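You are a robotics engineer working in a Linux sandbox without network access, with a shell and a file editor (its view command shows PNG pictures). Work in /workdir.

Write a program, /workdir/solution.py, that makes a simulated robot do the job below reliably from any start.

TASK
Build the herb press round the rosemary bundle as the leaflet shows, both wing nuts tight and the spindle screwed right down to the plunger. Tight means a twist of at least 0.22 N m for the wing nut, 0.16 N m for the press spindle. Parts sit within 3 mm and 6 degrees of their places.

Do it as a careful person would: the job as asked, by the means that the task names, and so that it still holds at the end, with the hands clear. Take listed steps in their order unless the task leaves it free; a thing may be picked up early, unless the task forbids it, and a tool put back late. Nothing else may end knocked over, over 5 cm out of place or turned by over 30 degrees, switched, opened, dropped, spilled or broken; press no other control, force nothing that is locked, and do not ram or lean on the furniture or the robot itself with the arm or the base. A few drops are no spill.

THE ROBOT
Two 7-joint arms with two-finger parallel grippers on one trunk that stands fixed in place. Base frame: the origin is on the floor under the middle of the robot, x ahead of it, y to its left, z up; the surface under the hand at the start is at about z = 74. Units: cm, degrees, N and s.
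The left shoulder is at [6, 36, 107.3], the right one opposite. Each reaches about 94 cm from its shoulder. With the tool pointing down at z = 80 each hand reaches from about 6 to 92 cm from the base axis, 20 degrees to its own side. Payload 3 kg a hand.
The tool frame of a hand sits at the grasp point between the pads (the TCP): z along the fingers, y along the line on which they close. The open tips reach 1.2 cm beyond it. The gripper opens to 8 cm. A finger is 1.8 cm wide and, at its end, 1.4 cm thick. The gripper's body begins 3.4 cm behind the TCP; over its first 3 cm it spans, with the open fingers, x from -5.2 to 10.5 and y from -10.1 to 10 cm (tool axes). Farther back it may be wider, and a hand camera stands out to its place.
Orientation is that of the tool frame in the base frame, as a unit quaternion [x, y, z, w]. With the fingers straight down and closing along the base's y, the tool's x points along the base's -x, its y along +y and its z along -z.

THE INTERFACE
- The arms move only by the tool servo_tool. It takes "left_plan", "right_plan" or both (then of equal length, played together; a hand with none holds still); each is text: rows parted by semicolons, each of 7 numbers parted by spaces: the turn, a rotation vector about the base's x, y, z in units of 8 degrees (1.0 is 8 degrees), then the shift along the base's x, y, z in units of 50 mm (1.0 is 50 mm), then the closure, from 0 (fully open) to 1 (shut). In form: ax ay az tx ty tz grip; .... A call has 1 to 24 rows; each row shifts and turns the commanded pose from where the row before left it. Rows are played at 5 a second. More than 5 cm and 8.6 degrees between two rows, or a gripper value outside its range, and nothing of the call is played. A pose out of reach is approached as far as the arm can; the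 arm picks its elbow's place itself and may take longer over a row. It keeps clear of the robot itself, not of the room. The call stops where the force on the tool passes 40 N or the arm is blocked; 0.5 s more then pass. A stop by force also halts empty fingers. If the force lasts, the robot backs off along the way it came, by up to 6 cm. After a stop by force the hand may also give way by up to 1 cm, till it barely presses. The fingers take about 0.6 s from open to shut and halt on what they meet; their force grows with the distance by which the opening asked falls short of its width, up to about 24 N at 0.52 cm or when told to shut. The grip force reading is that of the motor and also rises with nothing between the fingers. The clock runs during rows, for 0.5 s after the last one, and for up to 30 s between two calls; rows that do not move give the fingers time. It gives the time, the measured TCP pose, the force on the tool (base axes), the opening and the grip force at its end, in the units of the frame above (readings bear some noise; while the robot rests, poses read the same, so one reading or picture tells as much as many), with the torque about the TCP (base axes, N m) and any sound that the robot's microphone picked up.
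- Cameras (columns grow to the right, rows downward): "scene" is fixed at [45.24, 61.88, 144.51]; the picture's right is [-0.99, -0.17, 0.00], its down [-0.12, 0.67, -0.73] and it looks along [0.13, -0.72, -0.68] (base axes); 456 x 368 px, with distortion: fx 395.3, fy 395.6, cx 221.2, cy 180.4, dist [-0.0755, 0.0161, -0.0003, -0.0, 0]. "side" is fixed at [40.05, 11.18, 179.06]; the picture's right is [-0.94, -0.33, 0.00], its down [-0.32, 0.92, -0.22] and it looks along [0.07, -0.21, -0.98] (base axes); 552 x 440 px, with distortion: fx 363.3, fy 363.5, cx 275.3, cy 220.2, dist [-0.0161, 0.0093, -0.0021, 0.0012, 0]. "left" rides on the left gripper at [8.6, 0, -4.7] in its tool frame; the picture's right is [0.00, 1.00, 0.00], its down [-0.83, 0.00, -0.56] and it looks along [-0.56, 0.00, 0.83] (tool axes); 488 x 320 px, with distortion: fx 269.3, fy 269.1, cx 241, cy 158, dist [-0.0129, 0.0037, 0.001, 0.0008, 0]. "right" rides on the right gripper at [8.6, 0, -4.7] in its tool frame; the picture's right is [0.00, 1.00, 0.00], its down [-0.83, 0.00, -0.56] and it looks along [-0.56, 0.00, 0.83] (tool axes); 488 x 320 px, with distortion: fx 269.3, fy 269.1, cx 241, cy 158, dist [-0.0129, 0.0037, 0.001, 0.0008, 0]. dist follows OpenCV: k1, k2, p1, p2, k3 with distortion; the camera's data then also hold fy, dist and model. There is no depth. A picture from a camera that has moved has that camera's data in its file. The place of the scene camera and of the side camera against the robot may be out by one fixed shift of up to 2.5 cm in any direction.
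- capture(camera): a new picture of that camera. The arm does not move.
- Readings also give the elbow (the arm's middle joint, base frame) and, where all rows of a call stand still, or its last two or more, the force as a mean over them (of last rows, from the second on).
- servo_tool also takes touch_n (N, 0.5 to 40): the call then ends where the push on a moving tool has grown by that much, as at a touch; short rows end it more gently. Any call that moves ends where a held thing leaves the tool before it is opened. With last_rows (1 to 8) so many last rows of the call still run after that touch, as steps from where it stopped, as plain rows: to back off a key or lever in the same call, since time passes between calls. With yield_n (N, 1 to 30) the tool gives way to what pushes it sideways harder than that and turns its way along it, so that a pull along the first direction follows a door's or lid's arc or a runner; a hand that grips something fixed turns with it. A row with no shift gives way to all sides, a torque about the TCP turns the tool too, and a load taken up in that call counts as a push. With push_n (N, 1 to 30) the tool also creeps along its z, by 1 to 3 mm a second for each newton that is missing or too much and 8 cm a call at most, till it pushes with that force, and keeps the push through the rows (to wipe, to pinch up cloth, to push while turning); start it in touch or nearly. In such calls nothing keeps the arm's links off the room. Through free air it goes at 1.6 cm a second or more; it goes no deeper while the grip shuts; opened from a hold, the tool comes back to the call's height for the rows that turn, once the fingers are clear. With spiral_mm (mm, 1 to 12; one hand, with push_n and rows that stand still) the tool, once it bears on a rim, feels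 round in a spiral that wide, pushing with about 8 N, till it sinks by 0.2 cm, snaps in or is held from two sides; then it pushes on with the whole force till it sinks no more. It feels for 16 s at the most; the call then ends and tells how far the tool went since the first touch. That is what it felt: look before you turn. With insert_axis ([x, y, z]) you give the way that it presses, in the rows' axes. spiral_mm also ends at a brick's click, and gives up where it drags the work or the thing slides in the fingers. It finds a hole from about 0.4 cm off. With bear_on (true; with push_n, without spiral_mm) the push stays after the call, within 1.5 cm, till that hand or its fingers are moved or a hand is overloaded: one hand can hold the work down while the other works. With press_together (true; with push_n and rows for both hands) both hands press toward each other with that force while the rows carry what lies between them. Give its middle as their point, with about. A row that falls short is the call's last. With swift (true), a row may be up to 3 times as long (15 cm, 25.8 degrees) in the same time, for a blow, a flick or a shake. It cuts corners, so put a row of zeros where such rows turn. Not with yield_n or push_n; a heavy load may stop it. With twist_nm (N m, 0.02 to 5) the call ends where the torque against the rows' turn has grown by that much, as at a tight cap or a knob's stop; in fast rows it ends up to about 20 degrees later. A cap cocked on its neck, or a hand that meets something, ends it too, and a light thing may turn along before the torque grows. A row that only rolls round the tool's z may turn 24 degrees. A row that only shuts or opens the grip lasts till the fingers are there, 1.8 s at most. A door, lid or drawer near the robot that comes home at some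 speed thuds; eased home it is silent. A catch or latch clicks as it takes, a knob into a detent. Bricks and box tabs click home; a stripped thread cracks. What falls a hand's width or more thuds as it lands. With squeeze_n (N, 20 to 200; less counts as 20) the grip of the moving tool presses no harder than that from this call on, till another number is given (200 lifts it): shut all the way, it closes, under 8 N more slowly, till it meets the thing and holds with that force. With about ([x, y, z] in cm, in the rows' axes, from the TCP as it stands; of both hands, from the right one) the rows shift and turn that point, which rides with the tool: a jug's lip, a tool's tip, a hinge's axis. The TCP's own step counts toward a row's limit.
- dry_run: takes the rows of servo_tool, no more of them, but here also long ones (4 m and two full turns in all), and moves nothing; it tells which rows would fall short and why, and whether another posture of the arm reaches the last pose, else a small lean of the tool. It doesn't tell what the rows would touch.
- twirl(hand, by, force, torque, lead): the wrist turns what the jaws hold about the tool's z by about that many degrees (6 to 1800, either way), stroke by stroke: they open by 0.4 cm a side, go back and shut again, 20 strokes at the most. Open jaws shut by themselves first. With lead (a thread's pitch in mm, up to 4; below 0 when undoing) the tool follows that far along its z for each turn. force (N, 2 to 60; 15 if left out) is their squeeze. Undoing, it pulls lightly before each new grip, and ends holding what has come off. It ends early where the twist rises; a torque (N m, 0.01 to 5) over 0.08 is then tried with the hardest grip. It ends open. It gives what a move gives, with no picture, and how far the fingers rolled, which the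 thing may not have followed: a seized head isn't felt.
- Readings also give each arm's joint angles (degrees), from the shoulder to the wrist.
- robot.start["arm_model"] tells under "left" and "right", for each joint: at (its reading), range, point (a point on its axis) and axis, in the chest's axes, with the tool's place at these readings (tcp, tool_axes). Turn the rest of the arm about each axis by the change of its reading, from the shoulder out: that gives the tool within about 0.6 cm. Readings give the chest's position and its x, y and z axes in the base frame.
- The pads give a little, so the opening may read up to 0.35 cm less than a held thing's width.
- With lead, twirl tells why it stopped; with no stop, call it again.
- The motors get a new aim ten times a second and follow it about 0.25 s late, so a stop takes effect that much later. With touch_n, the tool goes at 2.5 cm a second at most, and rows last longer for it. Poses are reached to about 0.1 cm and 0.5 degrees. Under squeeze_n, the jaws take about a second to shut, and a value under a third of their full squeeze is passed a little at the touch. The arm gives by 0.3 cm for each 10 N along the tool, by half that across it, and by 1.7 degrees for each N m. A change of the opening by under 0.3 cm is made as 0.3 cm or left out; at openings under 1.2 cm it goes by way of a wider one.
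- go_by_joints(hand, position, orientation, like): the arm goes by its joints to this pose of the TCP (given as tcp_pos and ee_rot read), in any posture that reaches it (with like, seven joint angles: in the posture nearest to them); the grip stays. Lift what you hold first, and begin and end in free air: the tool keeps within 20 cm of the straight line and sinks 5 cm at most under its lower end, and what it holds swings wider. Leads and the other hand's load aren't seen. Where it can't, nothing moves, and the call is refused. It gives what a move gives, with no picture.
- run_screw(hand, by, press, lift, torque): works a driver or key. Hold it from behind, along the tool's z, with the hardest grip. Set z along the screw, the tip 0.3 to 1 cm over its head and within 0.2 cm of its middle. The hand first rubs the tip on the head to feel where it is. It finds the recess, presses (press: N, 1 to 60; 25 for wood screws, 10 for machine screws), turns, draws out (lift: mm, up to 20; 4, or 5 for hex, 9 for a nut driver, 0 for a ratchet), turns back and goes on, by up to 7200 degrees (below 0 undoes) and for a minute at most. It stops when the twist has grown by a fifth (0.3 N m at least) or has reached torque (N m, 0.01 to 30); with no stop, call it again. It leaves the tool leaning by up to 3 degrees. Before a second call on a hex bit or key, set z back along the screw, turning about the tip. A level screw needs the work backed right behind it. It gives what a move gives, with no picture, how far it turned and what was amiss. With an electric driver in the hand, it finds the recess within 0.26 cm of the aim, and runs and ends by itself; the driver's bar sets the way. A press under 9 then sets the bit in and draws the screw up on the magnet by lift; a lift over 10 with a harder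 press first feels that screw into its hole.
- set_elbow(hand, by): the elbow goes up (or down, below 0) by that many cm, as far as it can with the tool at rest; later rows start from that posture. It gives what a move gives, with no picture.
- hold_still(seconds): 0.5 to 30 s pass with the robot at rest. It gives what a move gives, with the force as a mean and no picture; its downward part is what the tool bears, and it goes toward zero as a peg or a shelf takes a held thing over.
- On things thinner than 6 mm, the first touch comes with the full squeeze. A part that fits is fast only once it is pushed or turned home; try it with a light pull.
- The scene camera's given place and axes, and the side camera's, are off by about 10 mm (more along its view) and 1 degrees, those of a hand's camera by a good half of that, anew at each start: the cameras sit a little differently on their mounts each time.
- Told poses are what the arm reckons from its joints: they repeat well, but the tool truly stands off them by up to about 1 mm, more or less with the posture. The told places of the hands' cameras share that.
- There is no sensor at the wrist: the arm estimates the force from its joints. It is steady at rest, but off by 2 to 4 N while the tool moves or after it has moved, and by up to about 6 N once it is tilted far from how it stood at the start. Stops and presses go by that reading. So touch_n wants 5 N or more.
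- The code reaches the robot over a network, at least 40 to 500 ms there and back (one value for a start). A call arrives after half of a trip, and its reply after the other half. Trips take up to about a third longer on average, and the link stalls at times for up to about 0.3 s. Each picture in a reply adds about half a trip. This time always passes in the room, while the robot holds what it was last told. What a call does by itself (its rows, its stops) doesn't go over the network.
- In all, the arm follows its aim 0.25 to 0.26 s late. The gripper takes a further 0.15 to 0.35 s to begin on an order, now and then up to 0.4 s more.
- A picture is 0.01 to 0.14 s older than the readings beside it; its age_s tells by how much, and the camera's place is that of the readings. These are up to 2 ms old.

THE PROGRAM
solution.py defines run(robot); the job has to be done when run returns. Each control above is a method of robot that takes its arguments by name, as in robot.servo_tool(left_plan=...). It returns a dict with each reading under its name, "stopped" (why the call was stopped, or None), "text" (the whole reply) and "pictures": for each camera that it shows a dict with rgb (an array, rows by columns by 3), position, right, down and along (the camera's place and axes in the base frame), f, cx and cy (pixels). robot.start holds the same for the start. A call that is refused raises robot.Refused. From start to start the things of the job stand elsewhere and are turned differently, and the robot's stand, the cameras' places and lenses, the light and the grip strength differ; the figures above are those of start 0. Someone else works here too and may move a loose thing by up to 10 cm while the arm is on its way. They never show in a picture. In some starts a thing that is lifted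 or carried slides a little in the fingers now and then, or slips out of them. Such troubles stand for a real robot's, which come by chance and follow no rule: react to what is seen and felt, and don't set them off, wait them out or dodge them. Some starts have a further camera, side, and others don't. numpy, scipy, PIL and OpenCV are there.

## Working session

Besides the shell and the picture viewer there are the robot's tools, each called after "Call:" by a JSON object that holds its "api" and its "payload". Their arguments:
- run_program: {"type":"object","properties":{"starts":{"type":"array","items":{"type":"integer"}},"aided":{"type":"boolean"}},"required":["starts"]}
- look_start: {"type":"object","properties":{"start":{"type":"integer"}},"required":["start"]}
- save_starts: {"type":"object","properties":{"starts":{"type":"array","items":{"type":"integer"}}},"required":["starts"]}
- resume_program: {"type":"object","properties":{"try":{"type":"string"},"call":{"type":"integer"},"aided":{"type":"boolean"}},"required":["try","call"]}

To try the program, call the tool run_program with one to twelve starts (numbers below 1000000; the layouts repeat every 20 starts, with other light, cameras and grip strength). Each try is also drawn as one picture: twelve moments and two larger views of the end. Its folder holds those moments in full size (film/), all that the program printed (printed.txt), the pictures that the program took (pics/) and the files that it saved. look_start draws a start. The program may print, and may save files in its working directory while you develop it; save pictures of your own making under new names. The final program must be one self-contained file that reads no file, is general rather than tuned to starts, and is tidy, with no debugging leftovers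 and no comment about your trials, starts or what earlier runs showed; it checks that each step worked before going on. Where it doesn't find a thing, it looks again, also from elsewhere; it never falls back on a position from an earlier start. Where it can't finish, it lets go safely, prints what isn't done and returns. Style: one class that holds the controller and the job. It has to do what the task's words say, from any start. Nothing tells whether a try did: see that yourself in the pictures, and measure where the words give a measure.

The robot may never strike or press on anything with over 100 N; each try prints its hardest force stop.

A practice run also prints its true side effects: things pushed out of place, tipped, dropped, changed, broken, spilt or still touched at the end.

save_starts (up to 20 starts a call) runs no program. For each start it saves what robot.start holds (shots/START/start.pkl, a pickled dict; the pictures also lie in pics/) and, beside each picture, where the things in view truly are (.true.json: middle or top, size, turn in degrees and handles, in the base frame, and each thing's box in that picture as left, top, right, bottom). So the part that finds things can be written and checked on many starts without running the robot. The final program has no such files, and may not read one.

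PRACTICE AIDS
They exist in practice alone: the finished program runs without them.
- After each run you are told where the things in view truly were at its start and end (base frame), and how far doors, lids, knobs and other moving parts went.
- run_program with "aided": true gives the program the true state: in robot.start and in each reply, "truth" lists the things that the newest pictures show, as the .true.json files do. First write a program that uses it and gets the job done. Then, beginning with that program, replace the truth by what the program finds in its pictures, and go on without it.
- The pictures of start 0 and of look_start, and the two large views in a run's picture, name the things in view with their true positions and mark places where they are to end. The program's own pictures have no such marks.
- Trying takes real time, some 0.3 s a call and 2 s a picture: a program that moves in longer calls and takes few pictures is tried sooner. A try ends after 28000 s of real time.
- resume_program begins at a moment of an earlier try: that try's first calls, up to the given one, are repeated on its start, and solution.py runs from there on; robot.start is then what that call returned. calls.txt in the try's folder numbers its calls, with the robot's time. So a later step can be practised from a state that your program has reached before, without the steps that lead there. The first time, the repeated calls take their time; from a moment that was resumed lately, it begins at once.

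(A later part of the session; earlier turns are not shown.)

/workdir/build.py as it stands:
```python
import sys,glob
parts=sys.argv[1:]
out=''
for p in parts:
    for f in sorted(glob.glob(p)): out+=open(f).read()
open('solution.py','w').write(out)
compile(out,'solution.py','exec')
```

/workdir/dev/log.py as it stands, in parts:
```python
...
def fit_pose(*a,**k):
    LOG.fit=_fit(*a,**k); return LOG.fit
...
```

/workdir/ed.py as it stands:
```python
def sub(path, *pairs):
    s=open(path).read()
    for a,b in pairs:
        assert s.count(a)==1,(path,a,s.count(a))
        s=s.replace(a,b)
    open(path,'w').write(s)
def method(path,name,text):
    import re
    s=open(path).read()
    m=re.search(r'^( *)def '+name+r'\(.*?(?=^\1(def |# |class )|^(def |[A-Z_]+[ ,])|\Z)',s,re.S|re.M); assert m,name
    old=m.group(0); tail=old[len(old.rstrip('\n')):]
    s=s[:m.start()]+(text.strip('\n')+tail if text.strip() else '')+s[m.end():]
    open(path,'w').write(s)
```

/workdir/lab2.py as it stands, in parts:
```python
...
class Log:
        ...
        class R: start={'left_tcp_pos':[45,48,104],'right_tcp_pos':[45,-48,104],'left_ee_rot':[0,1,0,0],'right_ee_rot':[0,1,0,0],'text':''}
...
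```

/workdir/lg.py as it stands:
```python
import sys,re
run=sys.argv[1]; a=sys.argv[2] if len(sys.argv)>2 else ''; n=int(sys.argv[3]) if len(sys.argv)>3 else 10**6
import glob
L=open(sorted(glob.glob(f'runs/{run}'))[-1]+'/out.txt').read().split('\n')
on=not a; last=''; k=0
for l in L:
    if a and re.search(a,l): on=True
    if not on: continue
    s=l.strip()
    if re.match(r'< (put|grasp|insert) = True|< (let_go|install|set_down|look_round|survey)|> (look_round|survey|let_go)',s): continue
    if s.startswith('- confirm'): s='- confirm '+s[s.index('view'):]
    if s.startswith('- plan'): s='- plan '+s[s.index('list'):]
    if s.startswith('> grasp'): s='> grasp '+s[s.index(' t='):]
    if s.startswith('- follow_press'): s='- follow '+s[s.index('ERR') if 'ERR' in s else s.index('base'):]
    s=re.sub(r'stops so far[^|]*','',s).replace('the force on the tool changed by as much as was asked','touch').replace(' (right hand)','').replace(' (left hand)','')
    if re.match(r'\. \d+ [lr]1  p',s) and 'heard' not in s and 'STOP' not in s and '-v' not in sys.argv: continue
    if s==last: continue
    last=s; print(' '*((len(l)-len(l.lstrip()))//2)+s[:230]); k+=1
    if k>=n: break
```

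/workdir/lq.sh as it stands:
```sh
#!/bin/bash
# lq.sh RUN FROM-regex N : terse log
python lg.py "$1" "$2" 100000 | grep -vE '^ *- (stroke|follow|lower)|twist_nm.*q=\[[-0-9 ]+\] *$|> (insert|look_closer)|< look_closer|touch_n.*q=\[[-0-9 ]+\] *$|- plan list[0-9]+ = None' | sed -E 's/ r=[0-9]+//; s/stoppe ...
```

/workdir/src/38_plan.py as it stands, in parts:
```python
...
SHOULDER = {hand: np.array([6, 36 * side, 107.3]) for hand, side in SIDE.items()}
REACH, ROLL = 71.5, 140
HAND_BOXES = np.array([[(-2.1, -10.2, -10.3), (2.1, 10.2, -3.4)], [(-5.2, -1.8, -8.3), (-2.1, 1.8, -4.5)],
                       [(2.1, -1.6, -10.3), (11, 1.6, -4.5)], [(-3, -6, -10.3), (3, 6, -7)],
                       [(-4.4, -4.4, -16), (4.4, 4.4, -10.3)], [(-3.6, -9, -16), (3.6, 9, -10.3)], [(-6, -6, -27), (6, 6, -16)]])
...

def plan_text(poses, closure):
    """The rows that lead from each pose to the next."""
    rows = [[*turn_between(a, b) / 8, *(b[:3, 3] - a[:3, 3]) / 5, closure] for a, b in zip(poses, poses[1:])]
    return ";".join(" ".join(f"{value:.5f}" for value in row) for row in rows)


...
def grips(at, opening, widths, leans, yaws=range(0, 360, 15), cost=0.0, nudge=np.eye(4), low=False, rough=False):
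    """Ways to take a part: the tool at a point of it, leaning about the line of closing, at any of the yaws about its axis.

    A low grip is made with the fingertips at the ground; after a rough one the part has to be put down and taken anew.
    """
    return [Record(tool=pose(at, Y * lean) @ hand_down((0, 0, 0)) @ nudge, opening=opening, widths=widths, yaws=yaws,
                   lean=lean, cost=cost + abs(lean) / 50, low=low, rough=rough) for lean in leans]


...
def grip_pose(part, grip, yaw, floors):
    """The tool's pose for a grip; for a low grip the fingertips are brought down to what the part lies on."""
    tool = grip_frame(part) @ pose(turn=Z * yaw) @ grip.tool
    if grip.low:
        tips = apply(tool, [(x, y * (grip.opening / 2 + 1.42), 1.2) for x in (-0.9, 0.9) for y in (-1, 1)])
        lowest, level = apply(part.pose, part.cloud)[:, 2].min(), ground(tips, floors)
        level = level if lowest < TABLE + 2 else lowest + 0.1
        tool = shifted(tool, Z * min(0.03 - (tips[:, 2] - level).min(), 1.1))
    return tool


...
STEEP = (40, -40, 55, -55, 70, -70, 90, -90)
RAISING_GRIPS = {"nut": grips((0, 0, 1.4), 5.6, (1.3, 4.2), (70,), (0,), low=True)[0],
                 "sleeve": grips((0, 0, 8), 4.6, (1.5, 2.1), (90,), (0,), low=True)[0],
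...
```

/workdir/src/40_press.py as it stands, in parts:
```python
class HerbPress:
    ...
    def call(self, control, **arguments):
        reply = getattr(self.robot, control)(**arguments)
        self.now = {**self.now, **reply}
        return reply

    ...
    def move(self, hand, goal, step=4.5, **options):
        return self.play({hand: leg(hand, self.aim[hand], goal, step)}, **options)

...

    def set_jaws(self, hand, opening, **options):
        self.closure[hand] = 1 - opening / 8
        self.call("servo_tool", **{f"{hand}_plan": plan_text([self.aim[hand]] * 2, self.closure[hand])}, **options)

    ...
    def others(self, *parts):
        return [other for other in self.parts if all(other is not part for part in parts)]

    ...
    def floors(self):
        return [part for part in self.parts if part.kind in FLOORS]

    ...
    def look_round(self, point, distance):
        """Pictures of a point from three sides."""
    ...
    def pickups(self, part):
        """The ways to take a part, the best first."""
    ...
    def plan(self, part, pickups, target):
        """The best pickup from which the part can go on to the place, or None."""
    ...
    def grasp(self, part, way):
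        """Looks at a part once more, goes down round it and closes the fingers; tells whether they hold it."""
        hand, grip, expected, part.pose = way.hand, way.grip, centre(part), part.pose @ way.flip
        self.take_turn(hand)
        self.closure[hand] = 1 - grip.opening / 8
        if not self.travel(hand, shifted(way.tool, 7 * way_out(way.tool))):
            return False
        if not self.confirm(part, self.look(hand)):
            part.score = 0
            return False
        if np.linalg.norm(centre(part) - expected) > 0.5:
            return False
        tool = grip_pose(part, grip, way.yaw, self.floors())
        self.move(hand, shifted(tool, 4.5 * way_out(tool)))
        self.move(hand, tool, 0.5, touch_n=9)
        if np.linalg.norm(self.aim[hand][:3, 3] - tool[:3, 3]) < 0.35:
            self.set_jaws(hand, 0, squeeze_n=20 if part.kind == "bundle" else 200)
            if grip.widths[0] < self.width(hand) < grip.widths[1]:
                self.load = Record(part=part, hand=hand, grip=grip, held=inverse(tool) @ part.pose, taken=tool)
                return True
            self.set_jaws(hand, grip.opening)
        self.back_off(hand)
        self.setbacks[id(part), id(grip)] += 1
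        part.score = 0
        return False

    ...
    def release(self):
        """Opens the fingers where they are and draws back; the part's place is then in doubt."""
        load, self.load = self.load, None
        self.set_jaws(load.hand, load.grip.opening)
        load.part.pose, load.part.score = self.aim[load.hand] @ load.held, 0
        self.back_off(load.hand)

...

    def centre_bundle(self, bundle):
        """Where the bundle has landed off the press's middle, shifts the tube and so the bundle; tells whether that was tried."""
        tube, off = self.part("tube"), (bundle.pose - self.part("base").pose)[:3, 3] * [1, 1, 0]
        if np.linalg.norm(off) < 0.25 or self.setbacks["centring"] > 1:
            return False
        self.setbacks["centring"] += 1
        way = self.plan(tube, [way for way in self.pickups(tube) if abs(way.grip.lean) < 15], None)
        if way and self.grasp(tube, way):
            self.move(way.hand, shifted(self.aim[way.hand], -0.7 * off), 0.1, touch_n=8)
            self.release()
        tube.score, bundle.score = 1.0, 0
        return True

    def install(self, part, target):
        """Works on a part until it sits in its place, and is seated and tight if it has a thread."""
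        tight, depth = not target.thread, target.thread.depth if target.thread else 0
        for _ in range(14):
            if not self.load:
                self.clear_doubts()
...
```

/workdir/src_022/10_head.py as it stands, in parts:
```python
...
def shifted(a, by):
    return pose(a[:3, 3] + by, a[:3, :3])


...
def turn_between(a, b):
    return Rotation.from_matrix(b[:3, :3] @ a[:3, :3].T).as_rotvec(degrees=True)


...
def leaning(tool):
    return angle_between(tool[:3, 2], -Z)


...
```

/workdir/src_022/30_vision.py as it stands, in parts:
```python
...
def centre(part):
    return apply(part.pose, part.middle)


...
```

```bash
cd /workdir; cat > dev/exp9.py <<'EOF'
import numpy as np
from scipy.spatial.transform import Rotation as R
MODE='plain'; DOWN=0.0; BACK=0.0
def run(robot):
    s=robot.start; T=R.from_quat(s['right_ee_rot']).as_matrix(); side=T[:,1]; ax=T[:,0]*[1,1,0]; ax/=np.linalg.norm(ax)
    def row(v,w): return '0 0 0 %.4f %.4f %.4f %.4f'%(*(np.array(v)/5),1-w/8)
    def nut(r):
        t=robot.capture(camera='right').get('truth') or []
        t=[x for x in t if x['name']=='wing nut']; t=min(t,key=lambda x:np.linalg.norm(np.subtract(x['centre'],r['right_tcp_pos']))) if t else None
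        return t and (t['centre'],t['tilt'],t['yaw'])
    print(MODE,DOWN,BACK,s['right_tcp_pos'],nut(s))
    if DOWN or BACK: robot.servo_tool(right_plan=row(-ax*BACK-[0,0,DOWN],5.6))
    for k,d in enumerate([0,.15,-.15,-.2,.2,.25,-.25,-.3,.3,.4,-.4]):
        if d: robot.servo_tool(right_plan=row(side*d,5.6))
        if MODE=='plain': r=robot.servo_tool(right_plan=row([0,0,0],0),squeeze_n=200)
        elif MODE=='soft': r=robot.servo_tool(right_plan=row([0,0,0],0),squeeze_n=20)
        elif MODE=='rows': r=robot.servo_tool(right_plan=';'.join(row([0,0,0],w) for w in [5.2,4.8,4.4,4.05,3.7,3.35,3.35,3.35,0]),squeeze_n=200)
        print(d,r['right_gripper_width'],r['right_finger_force'],r['right_ft_force'],r['right_tcp_pos'],r['stopped'],nut(r))
        if r['right_gripper_width']<3.4: return
        robot.servo_tool(right_plan=row([0,0,0],5.6))
EOF
cp dev/exp9.py solution.py
```

```text
(no output)
```

Call:
{"api": "resume_program", "payload": {"try": "025_start250", "call": 257, "aided": true}}

```text
start 250: the program ran to its end; ended at 557 s after 3 calls; force stops 0; side effects: none; picture: runs/026_start250/film.png
truly, at the start (base frame, cm): press base middle [81.1, -12.3, 81.5], turned -16.0 degrees; drip pan middle [60.4, 3.5, 76.4], turned -9.0 degrees; drain disc middle [82.7, 23.8, 75.8], turned -108.0 degrees; sieve tube middle [72.2, 26.3, 77.8], turned -169.0 degrees; rosemary bundle middle [77.7, 9.7, 77.3], turned 92.0 degrees; red plunger middle [84.1, 4.2, 76.5], turned 149.0 degrees; wooden crossbar middle [65.9, -38.3, 75.7], turned -89.0 degrees; black sleeve middle [83.8, -30.1, 80.3], turned -89.0 degrees; black sleeve middle [83.9, -37.1, 80.3], turned -89.0 degrees; wing nut middle [79.1, -31.2, 75.6], turned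 -142.0 degrees; wing nut middle [78.3, -35.7, 75.6], turned 174.0 degrees; press spindle middle [85.4, -42.9, 76.4], turned 143.0 degrees; parts board middle [72.8, 13.5, 74.4], turned -93.0 degrees; parts board middle [76.9, -39.2, 76.1], turned -89.0 degrees
truly, at the end (base frame, cm): press base middle [65.1, -14.3, 81.5], turned -34.0 degrees; drip pan middle [65.1, -14.2, 77.2], turned 53.0 degrees; drain disc middle [65.2, -14.2, 77.0], turned -113.0 degrees; sieve tube middle [65.2, -14.2, 80.2], turned 177.0 degrees; rosemary bundle middle [65.3, -14.1, 79.7], turned 76.0 degrees; red plunger middle [65.2, -14.3, 83.9], turned -173.0 degrees; wooden crossbar middle [65.1, -14.2, 87.5], turned -34.0 degrees; black sleeve middle [71.6, -18.7, 81.1], turned -90.0 degrees; black sleeve middle [58.7, -9.8, 81.1], turned -85.0 degrees; wing nut middle [79.8, -28.2, 75.6], turned 158.0 degrees; wing nut middle [78.0, -35.7, 75.6], turned 175.0 degrees; press spindle middle [84.4, -44.0, 76.4], turned -151.0 degrees; parts board middle [76.9, -39.2, 76.1], turned -89.0 degrees; leaflet middle [107.2, -1.6, 87.3], turned -85.0 degrees; parts board middle [72.8, 13.5, 74.4], turned -93.0 degrees
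plain 0.0 0.0 [76.94, -29.58, 76.31] ([77.2, -29.3, 75.6], 90, -22.0)
0 0.0 28.3 [-0.6, 1.7, 0.0] [76.99, -29.6, 76.21] None ([79.8, -28.2, 75.6], 90, 158.0)
```

```bash
cd /workdir; sed -i "s/^MODE='plain'/MODE='rows'/" solution.py
```

```text
(no output)
```

Call:
{"api": "resume_program", "payload": {"try": "025_start250", "call": 257, "aided": true}}

```text
start 250: the program ran to its end; ended at 565 s after 7 calls; force stops 0; side effects: none; picture: runs/027_start250/film.png
truly, at the start (base frame, cm): press base middle [81.1, -12.3, 81.5], turned -16.0 degrees; drip pan middle [60.4, 3.5, 76.4], turned -9.0 degrees; drain disc middle [82.7, 23.8, 75.8], turned -108.0 degrees; sieve tube middle [72.2, 26.3, 77.8], turned -169.0 degrees; rosemary bundle middle [77.7, 9.7, 77.3], turned 92.0 degrees; red plunger middle [84.1, 4.2, 76.5], turned 149.0 degrees; wooden crossbar middle [65.9, -38.3, 75.7], turned -89.0 degrees; black sleeve middle [83.8, -30.1, 80.3], turned -89.0 degrees; black sleeve middle [83.9, -37.1, 80.3], turned -89.0 degrees; wing nut middle [79.1, -31.2, 75.6], turned -142.0 degrees; wing nut middle [78.3, -35.7, 75.6], turned 174.0 degrees; press spindle middle [85.4, -42.9, 76.4], turned 143.0 degrees; parts board middle [72.8, 13.5, 74.4], turned -93.0 degrees; parts board middle [76.9, -39.2, 76.1], turned -89.0 degrees
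truly, at the end (base frame, cm): press base middle [65.1, -14.3, 81.5], turned -34.0 degrees; drip pan middle [65.1, -14.2, 77.2], turned 53.0 degrees; drain disc middle [65.2, -14.2, 77.0], turned -113.0 degrees; sieve tube middle [65.2, -14.2, 80.2], turned 177.0 degrees; red plunger middle [65.2, -14.3, 83.9], turned -173.0 degrees; wooden crossbar middle [65.1, -14.2, 87.5], turned -34.0 degrees; black sleeve middle [71.6, -18.7, 81.1], turned -90.0 degrees; black sleeve middle [58.7, -9.8, 81.1], turned -85.0 degrees; wing nut middle [81.0, -23.5, 74.8], turned 144.0 degrees; wing nut middle [78.0, -35.7, 75.6], turned 175.0 degrees; press spindle middle [84.4, -44.0, 76.4], turned -151.0 degrees; parts board middle [76.9, -39.2, 76.1], turned -89.0 degrees; leaflet middle [107.2, -1.6, 87.3], turned -85.0 degrees; parts board middle [72.8, 13.5, 74.4], turned -93.0 degrees
rows 0.0 0.0 [76.94, -29.58, 76.31] ([77.2, -29.3, 75.6], 90, -22.0)
0 3.46 0.3 [-0.8, 0.8, 0.3] [77.04, -29.65, 76.55] stopped in row 7 (right hand): the held thing left the tool; the commanded pose is now the measured one ([77.5, -29.2, 75.8], 95, -29.0)
0.15 0.0 28.6 [-0.6, 1.9, -0.3] [76.91, -29.59, 76.49] None ([78.0, -35.7, 75.6], 90, 175.0)
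```

```bash
cd /workdir; sed -i "s/^MODE=.*/MODE='plain'; DOWN=0.15; BACK=0.0/" solution.py
```

```text
(no output)
```

Call:
{"api": "resume_program", "payload": {"try": "025_start250", "call": 257, "aided": true}}

```text
start 250: the program ran to its end; ended at 575 s after 16 calls; force stops 0; side effects: none; picture: runs/028_start250/film.png
truly, at the start (base frame, cm): press base middle [81.1, -12.3, 81.5], turned -16.0 degrees; drip pan middle [60.4, 3.5, 76.4], turned -9.0 degrees; drain disc middle [82.7, 23.8, 75.8], turned -108.0 degrees; sieve tube middle [72.2, 26.3, 77.8], turned -169.0 degrees; rosemary bundle middle [77.7, 9.7, 77.3], turned 92.0 degrees; red plunger middle [84.1, 4.2, 76.5], turned 149.0 degrees; wooden crossbar middle [65.9, -38.3, 75.7], turned -89.0 degrees; black sleeve middle [83.8, -30.1, 80.3], turned -89.0 degrees; black sleeve middle [83.9, -37.1, 80.3], turned -89.0 degrees; wing nut middle [79.1, -31.2, 75.6], turned -142.0 degrees; wing nut middle [78.3, -35.7, 75.6], turned 174.0 degrees; press spindle middle [85.4, -42.9, 76.4], turned 143.0 degrees; parts board middle [72.8, 13.5, 74.4], turned -93.0 degrees; parts board middle [76.9, -39.2, 76.1], turned -89.0 degrees
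truly, at the end (base frame, cm): press base middle [65.1, -14.3, 81.5], turned -34.0 degrees; drip pan middle [65.1, -14.2, 77.2], turned 53.0 degrees; drain disc middle [65.2, -14.2, 77.0], turned -113.0 degrees; sieve tube middle [65.2, -14.2, 80.2], turned 177.0 degrees; red plunger middle [65.2, -14.3, 83.9], turned -173.0 degrees; wooden crossbar middle [65.1, -14.2, 87.5], turned -34.0 degrees; black sleeve middle [71.6, -18.7, 81.1], turned -90.0 degrees; black sleeve middle [58.7, -9.8, 81.1], turned -85.0 degrees; wing nut middle [79.3, -23.2, 74.8], turned 176.0 degrees; wing nut middle [78.3, -35.7, 75.6], turned 174.0 degrees; press spindle middle [84.5, -44.0, 76.4], turned -152.0 degrees; parts board middle [77.2, -39.2, 76.1], turned -90.0 degrees; leaflet middle [107.2, -1.6, 87.3], turned -85.0 degrees; parts board middle [72.8, 13.5, 74.4], turned -93.0 degrees
plain 0.15 0.0 [76.94, -29.58, 76.31] ([77.2, -29.3, 75.6], 90, -22.0)
0 3.72 37.1 [-0.9, 1.8, 3.1] [76.94, -29.6, 76.18] None ([77.2, -29.3, 75.6], 90, -22.0)
0.15 3.74 37.0 [-0.8, 1.1, 3.7] [76.83, -29.6, 76.16] None ([77.1, -29.2, 75.6], 91, -23.0)
-0.15 3.72 36.8 [-0.3, 1.6, 2.7] [76.93, -29.57, 76.16] None ([77.2, -29.1, 75.6], 89, -21.0)
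-0.2 0.0 29.0 [-1.0, 2.9, 2.7] [77.17, -29.68, 76.18] stopped in row 1 (right hand): the held thing left the tool; the commanded pose is now the measured one ([78.3, -35.7, 75.6], 90, 174.0)
```

```bash
cd /workdir; sed -i "s/^MODE=.*/MODE='plain'; DOWN=0.0; BACK=0.35/" solution.py
```

```text
(no output)
```

Call:
{"api": "resume_program", "payload": {"try": "025_start250", "call": 257, "aided": true}}

```text
start 250: the program ran to its end; ended at 575 s after 16 calls; force stops 0; side effects: none; picture: runs/029_start250/film.png
truly, at the start (base frame, cm): press base middle [81.1, -12.3, 81.5], turned -16.0 degrees; drip pan middle [60.4, 3.5, 76.4], turned -9.0 degrees; drain disc middle [82.7, 23.8, 75.8], turned -108.0 degrees; sieve tube middle [72.2, 26.3, 77.8], turned -169.0 degrees; rosemary bundle middle [77.7, 9.7, 77.3], turned 92.0 degrees; red plunger middle [84.1, 4.2, 76.5], turned 149.0 degrees; wooden crossbar middle [65.9, -38.3, 75.7], turned -89.0 degrees; black sleeve middle [83.8, -30.1, 80.3], turned -89.0 degrees; black sleeve middle [83.9, -37.1, 80.3], turned -89.0 degrees; wing nut middle [79.1, -31.2, 75.6], turned -142.0 degrees; wing nut middle [78.3, -35.7, 75.6], turned 174.0 degrees; press spindle middle [85.4, -42.9, 76.4], turned 143.0 degrees; parts board middle [72.8, 13.5, 74.4], turned -93.0 degrees; parts board middle [76.9, -39.2, 76.1], turned -89.0 degrees
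truly, at the end (base frame, cm): press base middle [65.1, -14.3, 81.5], turned -34.0 degrees; drip pan middle [65.1, -14.2, 77.2], turned 53.0 degrees; drain disc middle [65.2, -14.2, 77.0], turned -113.0 degrees; sieve tube middle [65.2, -14.2, 80.2], turned 177.0 degrees; red plunger middle [65.2, -14.3, 83.9], turned -173.0 degrees; wooden crossbar middle [65.1, -14.2, 87.5], turned -34.0 degrees; black sleeve middle [71.6, -18.7, 81.1], turned -90.0 degrees; black sleeve middle [58.7, -9.8, 81.1], turned -85.0 degrees; wing nut middle [81.1, -25.3, 75.4], turned -38.0 degrees; wing nut middle [78.0, -35.6, 75.6], turned 174.0 degrees; press spindle middle [84.4, -44.0, 76.4], turned -151.0 degrees; parts board middle [77.0, -39.1, 76.1], turned -89.0 degrees; leaflet middle [107.2, -1.6, 87.3], turned -85.0 degrees; parts board middle [72.8, 13.5, 74.4], turned -93.0 degrees
plain 0.0 0.35 [76.94, -29.58, 76.31] ([77.2, -29.3, 75.6], 90, -22.0)
0 3.72 37.4 [-0.7, 0.7, 0.2] [77.06, -29.31, 76.31] None ([77.2, -29.3, 75.7], 90, -22.0)
0.15 3.72 36.9 [-0.7, 1.3, 0.2] [76.98, -29.2, 76.31] None ([77.1, -29.2, 75.6], 90, -23.0)
-0.15 3.72 37.0 [-0.7, 1.8, -0.2] [77.04, -29.26, 76.31] None ([77.2, -29.2, 75.6], 90, -22.0)
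-0.2 0.0 25.5 [0.1, 2.6, 0.0] [77.26, -29.34, 76.27] None ([81.1, -25.3, 75.4], 139, -38.0)
```

```bash
cd /workdir; sed -i "s/^MODE=.*/MODE='rows'; DOWN=0.12; BACK=0.3/" solution.py
```

```text
(no output)
```

Call:
{"api": "resume_program", "payload": {"try": "025_start250", "call": 257, "aided": true}}

```text
start 250: the program ran to its end; ended at 633 s after 45 calls; force stops 0; side effects: none; picture: runs/030_start250/film.png
truly, at the start (base frame, cm): press base middle [81.1, -12.3, 81.5], turned -16.0 degrees; drip pan middle [60.4, 3.5, 76.4], turned -9.0 degrees; drain disc middle [82.7, 23.8, 75.8], turned -108.0 degrees; sieve tube middle [72.2, 26.3, 77.8], turned -169.0 degrees; rosemary bundle middle [77.7, 9.7, 77.3], turned 92.0 degrees; red plunger middle [84.1, 4.2, 76.5], turned 149.0 degrees; wooden crossbar middle [65.9, -38.3, 75.7], turned -89.0 degrees; black sleeve middle [83.8, -30.1, 80.3], turned -89.0 degrees; black sleeve middle [83.9, -37.1, 80.3], turned -89.0 degrees; wing nut middle [79.1, -31.2, 75.6], turned -142.0 degrees; wing nut middle [78.3, -35.7, 75.6], turned 174.0 degrees; press spindle middle [85.4, -42.9, 76.4], turned 143.0 degrees; parts board middle [72.8, 13.5, 74.4], turned -93.0 degrees; parts board middle [76.9, -39.2, 76.1], turned -89.0 degrees
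truly, at the end (base frame, cm): press base middle [65.1, -14.3, 81.5], turned -34.0 degrees; drip pan middle [65.1, -14.2, 77.2], turned 53.0 degrees; drain disc middle [65.2, -14.2, 77.0], turned -113.0 degrees; sieve tube middle [65.2, -14.2, 80.2], turned 177.0 degrees; red plunger middle [65.2, -14.3, 83.9], turned -173.0 degrees; wooden crossbar middle [65.1, -14.2, 87.5], turned -34.0 degrees; black sleeve middle [71.6, -18.7, 81.1], turned -90.0 degrees; black sleeve middle [58.7, -9.8, 81.1], turned -85.0 degrees; wing nut middle [77.3, -28.8, 75.6], turned -11.0 degrees; wing nut middle [78.2, -35.7, 75.6], turned 174.0 degrees; press spindle middle [84.5, -44.1, 76.4], turned -152.0 degrees; parts board middle [77.1, -39.2, 76.1], turned -90.0 degrees; leaflet middle [107.2, -1.6, 87.3], turned -85.0 degrees; parts board middle [72.8, 13.5, 74.4], turned -93.0 degrees
rows 0.12 0.3 [76.94, -29.58, 76.31] ([77.2, -29.3, 75.6], 90, -22.0)
0 3.72 36.6 [-1.3, 0.9, -0.1] [77.07, -29.36, 76.18] None ([77.2, -29.3, 75.6], 90, -21.0)
0.15 3.74 36.4 [-1.4, 2.0, -1.0] [76.94, -29.26, 76.18] None ([77.1, -29.2, 75.6], 90, -23.0)
-0.15 3.72 36.2 [-1.4, 1.6, -0.1] [77.1, -29.28, 76.19] None ([77.2, -29.2, 75.6], 90, -21.0)
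-0.2 3.72 36.4 [-1.1, 2.0, 0.1] [77.29, -29.33, 76.17] None ([77.4, -29.2, 75.6], 90, -18.0)
0.2 3.74 36.3 [0.3, 1.5, -0.1] [77.05, -29.31, 76.18] None ([77.2, -29.1, 75.6], 90, -20.0)
0.25 3.72 36.2 [0.5, 1.1, 0.3] [76.83, -29.24, 76.17] None ([77.0, -29.0, 75.6], 90, -22.0)
-0.25 3.72 36.8 [-0.5, 1.5, 0.6] [77.04, -29.29, 76.2] None ([77.2, -29.0, 75.6], 90, -19.0)
-0.3 3.67 35.8 [-0.9, 1.4, -0.6] [77.32, -29.45, 76.18] None ([77.5, -29.1, 75.6], 90, -15.0)
0.3 3.74 36.0 [-1.3, 1.6, 0.2] [77.11, -29.36, 76.17] None ([77.3, -29.0, 75.6], 90, -16.0)
0.4 3.74 36.4 [-0.6, 0.7, -0.9] [76.66, -29.18, 76.19] None ([76.9, -28.8, 75.6], 90, -19.0)
-0.4 3.65 35.8 [-0.6, 1.5, -0.6] [77.02, -29.31, 76.19] None ([77.3, -28.8, 75.6], 90, -11.0)
```

```bash
cd /workdir; sed -i "s/^MODE=.*/MODE='rows'; DOWN=0.11; BACK=0.0/" solution.py; sed -i 's/\[5.2,4.8,4.4,4.05,3.7,3.35,3.35,3.35,0\]/[5.2,4.8,4.4,4.0,3.6,3.2,0]/' solution.py
```

```text
(no output)
```

Call:
{"api": "resume_program", "payload": {"try": "025_start250", "call": 257, "aided": true}}

```text
start 250: the program ran to its end; ended at 577 s after 16 calls; force stops 0; side effects: press nut0 is still touched; picture: runs/031_start250/film.png
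truly, at the start (base frame, cm): press base middle [81.1, -12.3, 81.5], turned -16.0 degrees; drip pan middle [60.4, 3.5, 76.4], turned -9.0 degrees; drain disc middle [82.7, 23.8, 75.8], turned -108.0 degrees; sieve tube middle [72.2, 26.3, 77.8], turned -169.0 degrees; rosemary bundle middle [77.7, 9.7, 77.3], turned 92.0 degrees; red plunger middle [84.1, 4.2, 76.5], turned 149.0 degrees; wooden crossbar middle [65.9, -38.3, 75.7], turned -89.0 degrees; black sleeve middle [83.8, -30.1, 80.3], turned -89.0 degrees; black sleeve middle [83.9, -37.1, 80.3], turned -89.0 degrees; wing nut middle [79.1, -31.2, 75.6], turned -142.0 degrees; wing nut middle [78.3, -35.7, 75.6], turned 174.0 degrees; press spindle middle [85.4, -42.9, 76.4], turned 143.0 degrees; parts board middle [72.8, 13.5, 74.4], turned -93.0 degrees; parts board middle [76.9, -39.2, 76.1], turned -89.0 degrees
truly, at the end (base frame, cm): press base middle [65.1, -14.3, 81.5], turned -34.0 degrees; drip pan middle [65.1, -14.2, 77.2], turned 53.0 degrees; drain disc middle [65.2, -14.2, 77.0], turned -113.0 degrees; sieve tube middle [65.2, -14.2, 80.2], turned 177.0 degrees; red plunger middle [65.2, -14.3, 83.9], turned -173.0 degrees; wooden crossbar middle [65.1, -14.2, 87.5], turned -34.0 degrees; black sleeve middle [71.6, -18.7, 81.1], turned -90.0 degrees; black sleeve middle [58.7, -9.8, 81.1], turned -85.0 degrees; wing nut middle [77.6, -28.7, 76.0], turned -35.0 degrees; wing nut middle [78.0, -35.7, 75.6], turned 174.0 degrees; press spindle middle [84.4, -44.0, 76.4], turned -151.0 degrees; parts board middle [77.0, -39.2, 76.1], turned -89.0 degrees; leaflet middle [107.2, -1.6, 87.3], turned -85.0 degrees; parts board middle [72.8, 13.5, 74.4], turned -93.0 degrees
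rows 0.11 0.0 [76.94, -29.58, 76.31] ([77.2, -29.3, 75.6], 90, -22.0)
0 3.72 36.1 [-1.1, 2.4, 0.1] [76.95, -29.61, 76.19] None ([77.2, -29.3, 75.6], 90, -22.0)
0.15 3.72 36.7 [-0.9, 2.0, 0.4] [76.84, -29.52, 76.18] None ([77.1, -29.2, 75.6], 90, -23.0)
-0.15 3.74 34.0 [-0.8, 2.0, -0.6] [76.92, -29.59, 76.21] None ([77.2, -29.2, 75.6], 89, -22.0)
-0.2 2.98 0.4 [0.6, 0.6, 1.8] [77.21, -29.72, 76.31] stopped in row 6 (right hand): the held thing left the tool; the commanded pose is now the measured one ([77.6, -28.8, 76.0], 73, -34.0)
```

```bash
cd /workdir; ./lq.sh 025_start254 '> centre_bundle' 46 220 | grep -vE 'look_round|elbow'
```

```text
 > centre_bundle bundle [62.15 -2.65 79.74] tilt 0.0 sc 1.00 ERR [0.05 0.05 0.04] ttilt 0 yaw 88/-19 t=339.1 n=179
  - plan list34 = way(r [62.5 -2.7 81.8] lean 0 roll -16 str 57 glean 0 at [0.0 0.0 4.6] cost 0.1)
  > grasp  t=339.1 n=180
   - confirm view53 = True tube [62.26 -2.60 80.20] tilt 0.0 sc 1.00 ERR [-0.04 0.20 -0.00] ttilt 0 yaw 164/4 rate 1.09
   . 185 r1 {'squeeze_n': 200} p=[62.28, -2.67, 81.77] F=[1.3, -0.4, -1.7] M=-0.06 w=4.92 g=39.5 q=[13 103 -12 40 -21]
 < centre_bundle = True
 > find bundle [62.15 -2.65 79.74] tilt 0.0 sc 0.00 ERR [-0.15 0.05 0.04] ttilt 0 yaw 88/-19 t=353.8 n=188
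 < find = True bundle [62.29 -2.68 79.73] tilt 0.0 sc 1.00 ERR [-0.01 0.02 0.03] ttilt 0 yaw -1/-19
 > centre_bundle bundle [62.29 -2.68 79.73] tilt 0.0 sc 1.00 ERR [-0.01 0.02 0.03] ttilt 0 yaw -1/-19 t=364.3 n=194
 < centre_bundle = False
> install plunger [75.02 13.36 76.58] tilt 0.0 sc 1.17 ERR [0.02 -0.14 0.08] ttilt 0 yaw 40/-16 on tube [0.0 0.0 5.0] t=364.3 n=194
 - plan list76 = way(l [75.0 13.4 77.5] lean 0 roll 13 str 64 glean 0 at [0.0 0.0 2.6] cost 0.4)
 > grasp  t=371.4 n=197
  - confirm view57 = True plunger [75.04 13.34 76.50] tilt 0.0 sc 1.17 ERR [0.04 -0.16 0.00] ttilt 0 yaw 40/-16 rate 1.23
  . 202 l1 {'squeeze_n': 200} p=[75.07, 13.36, 77.35] F=[-0.8, 0.5, 1.4] M=0.04 w=1.78 g=39.2 q=[-14 79 16 47 -40]
 - measure_load view58 = True plunger [75.06 13.38 82.47] tilt 0.1 sc 1.17 ERR [0.06 -0.12 -0.03] ttilt 0 yaw 40/-16 held [-0.00 0.00 2.60] ax [-0.00 -0.00 -1.00] 1.20 []
 > put on tube [0.0 0.0 5.0] t=386.4 n=204
  - measure_load view59 = True plunger [62.47 -2.64 87.39] tilt 0.4 sc 1.17 ERR [-0.03 -0.14 -0.01] ttilt 0 yaw 59/3 held [-0.00 0.00 2.60] ax [-0.00 -0.00 -1.00] 1.19 [0.76]
  - confirm view60 = True plunger [62.41 -2.85 83.90] tilt 0.0 sc 1.17 ERR [-0.09 -0.15 -0.00] ttilt 0 yaw 60/4 rate 1.27
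> install sleeve [72.15 -23.51 80.32] tilt 0.0 sc 1.29 ERR [0.05 -0.01 0.02] ttilt 0 yaw -16/-86 on base [-7.8 0.0 1.6] t=399.7 n=214
 - plan list89 = way(r [72.2 -23.5 84.0] lean 0 roll 3 str 59 glean 0 at [0.0 0.0 9.2] cost 0.6)
 > grasp  t=405.6 n=217
  - confirm view61 = True sleeve [72.12 -23.47 80.34] tilt 0.0 sc 1.29 ERR [0.02 0.03 0.04] ttilt 0 yaw -15/-86 rate 1.05
  . 222 r1 {'squeeze_n': 200} p=[72.13, -23.6, 84.0] F=[1.6, -1.2, -0.8] M=-0.07 w=1.85 g=39.0 q=[13 98 -12 44 -42]
 - measure_load view62 = True sleeve [72.18 -23.55 86.31] tilt 0.1 sc 1.29 ERR [-0.02 -0.05 0.01] ttilt 0 yaw -15/-87 held [-0.00 -0.00 9.20] ax [-0.00 -0.00 -1.00] 1.41 [0.94]
 > put on base [-7.8 0.0 1.6] t=418.9 n=224
  - measure_load view63 = True sleeve [64.05 -10.46 96.97] tilt 0.2 sc 1.29 ERR [-0.05 -0.06 -0.03] ttilt 0 yaw -18/-90 held [-0.00 -0.00 9.20] ax [-0.00 -0.00 -1.00] 1.40 []
  - confirm view64 = True sleeve [64.11 -10.31 81.10] tilt 0.0 sc 1.29 ERR [0.01 0.09 -0.00] ttilt 0 yaw -17/-91 rate 1.27
> install sleeve [72.59 -30.50 80.36] tilt 0.0 sc 1.27 ERR [-0.01 0.00 0.06] ttilt 0 yaw -23/-86 on base [7.8 0.0 1.6] t=438.8 n=235
 - plan list95 = way(r [72.6 -30.5 84.1] lean 0 roll 2 str 58 glean 0 at [0.0 0.0 9.2] cost 0.3)
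 > grasp  t=438.8 n=237
  - confirm view65 = True sleeve [72.57 -30.46 80.36] tilt 0.0 sc 1.27 ERR [-0.03 0.04 0.06] ttilt 0 yaw -19/-86 rate 0.81
  . 242 r1 {'squeeze_n': 200} p=[72.52, -30.5, 84.08] F=[2.0, -0.4, -3.0] M=-0.14 w=1.88 g=39.3 q=[11 99 -10 43 -45]
 - measure_load view66 = True sleeve [72.53 -30.47 86.33] tilt 0.1 sc 1.27 ERR [-0.07 0.03 0.03] ttilt 0 yaw -20/-87 held [-0.00 0.00 9.20] ax [0.00 -0.00 -1.00] 1.42 [0.99]
 > put on base [7.8 0.0 1.6] t=451.4 n=244
  - measure_load view67 = True sleeve [60.94 5.02 97.00] tilt 0.5 sc 1.27 ERR [-0.06 0.02 0.00] ttilt 1 yaw -18/-85 held [-0.00 0.00 9.20] ax [0.00 -0.00 -1.00] 1.40 []
  - confirm view68 = True sleeve [60.95 4.95 81.10] tilt 0.0 sc 1.27 ERR [-0.05 0.05 -0.00] ttilt 0 yaw -19/-86 rate 1.32
> install crossbar [59.77 -41.63 75.79] tilt 0.0 sc 1.18 ERR [-0.03 -0.03 0.09] ttilt 0 yaw 124/-56 on base [0.0 0.0 12.6] t=472.2 n=255
 - plan list14 = way(r [59.8 -41.6 76.3] lean 12 roll 78 str 44 glean 12 at [0.0 0.0 1.4] cost 0.4)
 > grasp  t=472.2 n=257
  - confirm view69 = True crossbar [59.78 -41.61 75.80] tilt 0.0 sc 1.18 ERR [-0.02 -0.01 0.10] ttilt 0 yaw 124/-56 rate 1.27
  . 262 r1 {'squeeze_n': 200} p=[59.78, -41.68, 76.29] F=[-0.9, -2.0, -2.2] M=-0.03 w=3.17 g=39.2 q=[3 129 -42 15 -92]
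 - measure_load view70 = True crossbar [59.77 -41.63 81.78] tilt 0.2 sc 1.18 ERR [0.07 0.07 0.08] ttilt 0 yaw 124/-56 held [-0.29 -0.00 1.37] ax [0.21 0.00 -0.98] 1.20 []
 > put on base [0.0 0.0 12.6] t=486.1 n=264
  - measure_load view71 = True crossbar [62.41 -2.76 92.42] tilt 0.2 sc 1.18 ERR [0.01 0.04 0.12] ttilt 0 yaw 101/-79 held [-0.29 -0.00 1.37] ax [0.21 0.00 -0.98] 1.20 []
    . 270 r17 {'touch_n': 6} p=[62.46, -2.68, 88.12] F=[1.0, -2.7, -0.3] M=-0.03 w=3.17 g=39.1 q=[22 97 -29 57 -51] STOP touch;
```

```bash
cd /workdir; cp -r src src_025; cat > e1.py <<'EOF'
from ed import *
P='src/40_press.py'; Q='src/38_plan.py'
method(Q,'plan_text','''
def plan_text(poses, closures):
    """The rows that lead from each pose to the next, with one closure for all or one for each."""
    rows = [[*turn_between(a, b) / 8, *(b[:3, 3] - a[:3, 3]) / 5, closure]
            for a, b, closure in zip(poses, poses[1:], np.broadcast_to(closures, len(poses) - 1))]
    return ";".join(" ".join(f"{value:.5f}" for value in row) for row in rows)
''')
sub(Q,('RAISING_GRIPS = {"nut": grips((0, 0, 1.4), 5.6,','RAISING_GRIPS = {"nut": grips((0, 0, 1.2), 5.6,'))
method(P,'set_jaws','''
    def set_jaws(self, hand, *openings, **options):
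        """Leads the fingers through the openings, one after the other."""
        closures = 1 - np.array(openings) / 8
        self.closure[hand] = closures[-1]
        self.call("servo_tool", **{f"{hand}_plan": plan_text([self.aim[hand]] * (len(closures) + 1), closures)}, **options)
''')
sub(P,('''        tool = grip_pose(part, grip, way.yaw, self.floors())
        self.move(hand, shifted(tool, 4.5''','''        tool = grip_pose(part, grip, way.yaw, self.floors())
        if grip.low:
            tool = shifted(tool, -Z * TIP_ROUNDING * np.sin(np.radians(leaning(tool))))
        self.move(hand, shifted(tool, 4.5'''),
('''            self.set_jaws(hand, 0, squeeze_n=20 if''','''            if grip.low:
                self.set_jaws(hand, *np.arange(grip.opening, max(grip.widths[0], 1.2), -0.4))
            self.set_jaws(hand, 0, squeeze_n=20 if'''))
sub(Q,('REACH, ROLL = 71.5, 140\n','REACH, ROLL = 71.5, 140\nTIP_ROUNDING = 0.3\n'),
 ('A low grip is made with the fingertips at the ground; after a rough one the part has to be put down and taken anew.',
  'A low grip is made slowly, with the fingertips at the ground; after a rough one the part is put down and taken anew.'))
method(P,'centre_bundle','''
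    def centre_bundle(self, bundle):
        """Where the bundle has landed off the press's middle, shifts the tube and so the bundle; tells whether that was tried."""
        base, tube = self.part("base"), self.part("tube")
        tube.views = bundle.views or self.look_round(centre(bundle), 22)
        for part in (base, self.part("pan"), self.part("disc"), tube, bundle):
            fit_pose(part, tube.views, (0.15, 0.15, 1e-3, 1e-3, 1e-3, 1), self.others(part))
        off = (bundle.pose - base.pose)[:3, 3] * [1, 1, 0]
        if np.linalg.norm(off) < 0.19 or self.setbacks["centring"] > 2:
            return False
        self.setbacks["centring"] += 1
        way = self.plan(tube, [way for way in self.pickups(tube) if abs(way.grip.lean) < 15], None)
        if way and self.grasp(tube, way):
            self.move(way.hand, shifted(self.aim[way.hand], -off), 0.1, touch_n=8)
            self.release()
        tube.score, bundle.score = 1.0, 0
        return True
''')
EOF
python e1.py; cat t55.py
```

```text
# whole job planned offline from a logged survey
from lab2 import *
from multiprocessing import Pool
def simulate(p,part,target,out,n=6):
    for _ in range(n):
        pk=p.pickups(part)
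        for i,g in enumerate(chain([target],p.stopovers(part,target),[None])):
            w=p.plan(part,pk,g)
            if w: break
        if not w: out.append('NOWAY'); return False
        part.pose=part.pose@w.flip; held=inverse(w.tool)@part.pose
        if not g:
            spots=p.lying_spots(part,part.pose)+p.clear_spots(part,part.pose)[:3]
            g=next((s for s in [*([] if w.grip.rough else p.stopovers(part,target)),*spots] if p.placements(w.hand,held,w.grip.opening,s,p.scene(part))),None)
            if not g: out.append('NOSPOT'); return False
            out.append('rough')
        end=p.placements(w.hand,held,w.grip.opening,g,p.scene(part))[0]
        part.pose=goal_pose(g,end.yaw); p.working=w.hand
        out.append(f'{w.hand[0]}{w.grip.lean or ""}:{w.cost:.1f}>{"" if g is target else f"BAR{g.offset[0,3]:.0f}/" if g.mate.kind=="crossbar" else "blk" if g.offset[2,3]>2 else "brd"}{end.cost:.1f}')
        if g is target:
            part.mate=g.mate
            if g.thread: part.pose=shifted(part.pose,-Z*g.thread.depth)
            return True
    out.append('LOOP')
def one(d):
    L=Log(os.path.basename(d)); t0=time.time()
    if len(L.raw)<17: return
    p=L.press(16); b=p.part('base'); sh=p.wanted_shift(); out=[r2(sh[:2],0)]
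    if np.linalg.norm(sh)>=1.5:
        sh=sh+unit(sh); scene=p.scene(b)
        ways=[way for way in p.pickups(b) if all(np.isfinite(pose_cost(way.hand, shifted(way.tool, sh * share), 2, scene)) for share in (0.33, 0.66, 1))]
        out.append(f'drag {len(ways)} {ways[0].cost:.1f}' if ways else 'NODRAG')
        if ways: b.pose=shifted(b.pose,sh)
    for kind,T in zip(ORDER,p.places()):
        part=next(q for q in p.loose() if q.kind==kind); out.append('|'+kind[:3])
        if not simulate(p,part,T,out):
            part.pose=goal_pose(T); part.mate=T.mate
    print(d[5:],' '.join(out),'%.0fs'%(time.time()-t0),flush=True)
if __name__=='__main__':
    ds=[d for pat in sys.argv[1:] for d in sorted(glob.glob('runs/'+pat)) if os.path.exists(d+'/log.pkl')]
    with Pool(2) as P: P.map(one,ds,1)
```

```bash
cd /workdir; time python t55.py '025_*' 2>&1 | sed -E 's/\|pan.*\|cro/|cro/' | cut -c1-260
```

```text
025_start241 [0 0] |cro r:0.0>0.1 |nut r70:2.9>blk1.5 r:0.3>0.3 |nut r70:7.1>blk1.3 r:0.3>0.3 |spi r75:2.9>0.2 21s
025_start240 [-1 3] drag 24 0.9 |cro r:1.1>0.2 |nut r90:1.9>brd0.1 r70:2.5>blk1.1 r:0.3>0.3 |nut r70:3.7>blk1.0 r:0.3>0.3 |spi r75:3.0>0.7 23s
025_start246 [0 0] |cro r:1.3>0.3 |nut r70:3.2>blk1.9 r:0.3>0.3 |nut r:0.3>0.4 |spi r75:5.2>blk0.4 r:0.0>0.1 15s
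025_start243 [-11 -1] drag 30 1.2 |cro r:1.6>0.1 |nut r70:4.1>blk1.4 r:0.4>0.4 |nut r-90:3.9>brd0.4 r70:2.5>blk1.5 r:0.4>0.3 |spi r75:6.1>0.4 23s
025_start248 [0 0] |cro r12:2.1>0.2 |nut r70:4.3>blk1.4 r:0.3>0.3 |nut r70:5.7>blk0.9 r:0.4>0.3 |spi rough r-75:3.9>brd0.2 r75:3.0>1.2 21s
025_start250 [-15 1] drag 19 1.0 |cro r:0.8>0.1 |nut r-90:1.9>brd0.5 r70:2.4>blk1.9 r:0.3>0.3 |nut r70:3.0>blk1.8 r:0.3>0.3 |spi r90:3.5>2.9 18s
025_start252 [-3 3] drag 23 0.9 |cro r:1.0>0.1 |nut rough r-90:5.9>brd0.4 r70:2.2>blk0.5 r:0.3>0.3 |nut r70:3.2>blk1.0 r:0.3>0.3 |spi r90:3.9>2.9 21s
025_start251 [0 0] |cro r:1.2>0.2 |nut r-90:1.8>brd0.5 r70:2.4>blk0.8 r:0.4>0.3 |nut r-90:2.8>brd0.5 r70:2.3>blk0.7 r:0.4>0.4 |spi rough r-75:3.0>brd0.4 r75:3.2>1.1 26s
025_start254 [0 2] drag 35 0.9 |cro r12:0.4>0.3 |nut r70:2.1>blk1.3 r:0.3>0.3 |nut r70:3.3>blk1.4 r:0.3>0.3 |spi rough r-75:3.1>brd0.2 r75:3.2>2.3 20s
025_start256 [-1 0] |cro rough r:3.0>brd0.5 rough r:3.8>brd0.3 rough r:3.8>brd0.3 rough r:3.8>brd0.3 rough r:3.8>brd0.3 rough r:3.8>brd0.3 LOOP |nut r70:2.7>blk1.3 r:0.4>0.7 |nut r-90:2.6>brd0.5 r70:2.5>blk1.2 r:0.4>0.3 |spi rough r-75:4.1>brd0.2 r75:3.2>0.9 3
025_start258 [-2 2] drag 34 0.9 |cro r:0.1>0.1 |nut r-106:3.4>brd1.2 r70:2.7>blk1.0 r:0.4>0.3 |nut r-106:3.0>brd0.3 r70:2.4>blk1.1 r:0.4>0.3 |spi rough r-75:4.7>brd0.4 r75:2.9>0.4 27s
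025_start259 [-8 -1] drag 49 1.1 |cro r:0.0>0.1 |nut rough r-90:4.6>brd0.5 r70:2.9>blk1.2 r:0.4>0.3 |nut r90:1.9>brd0.0 r70:2.6>blk1.1 r:0.3>0.5 |spi r75:3.1>0.5 25s
real	2m22.784s
user	4m30.306s
sys	0m0.808s
```

```bash
cd /workdir; python build.py 'src/*.py' dev/log.py
```

```text
(no output)
```

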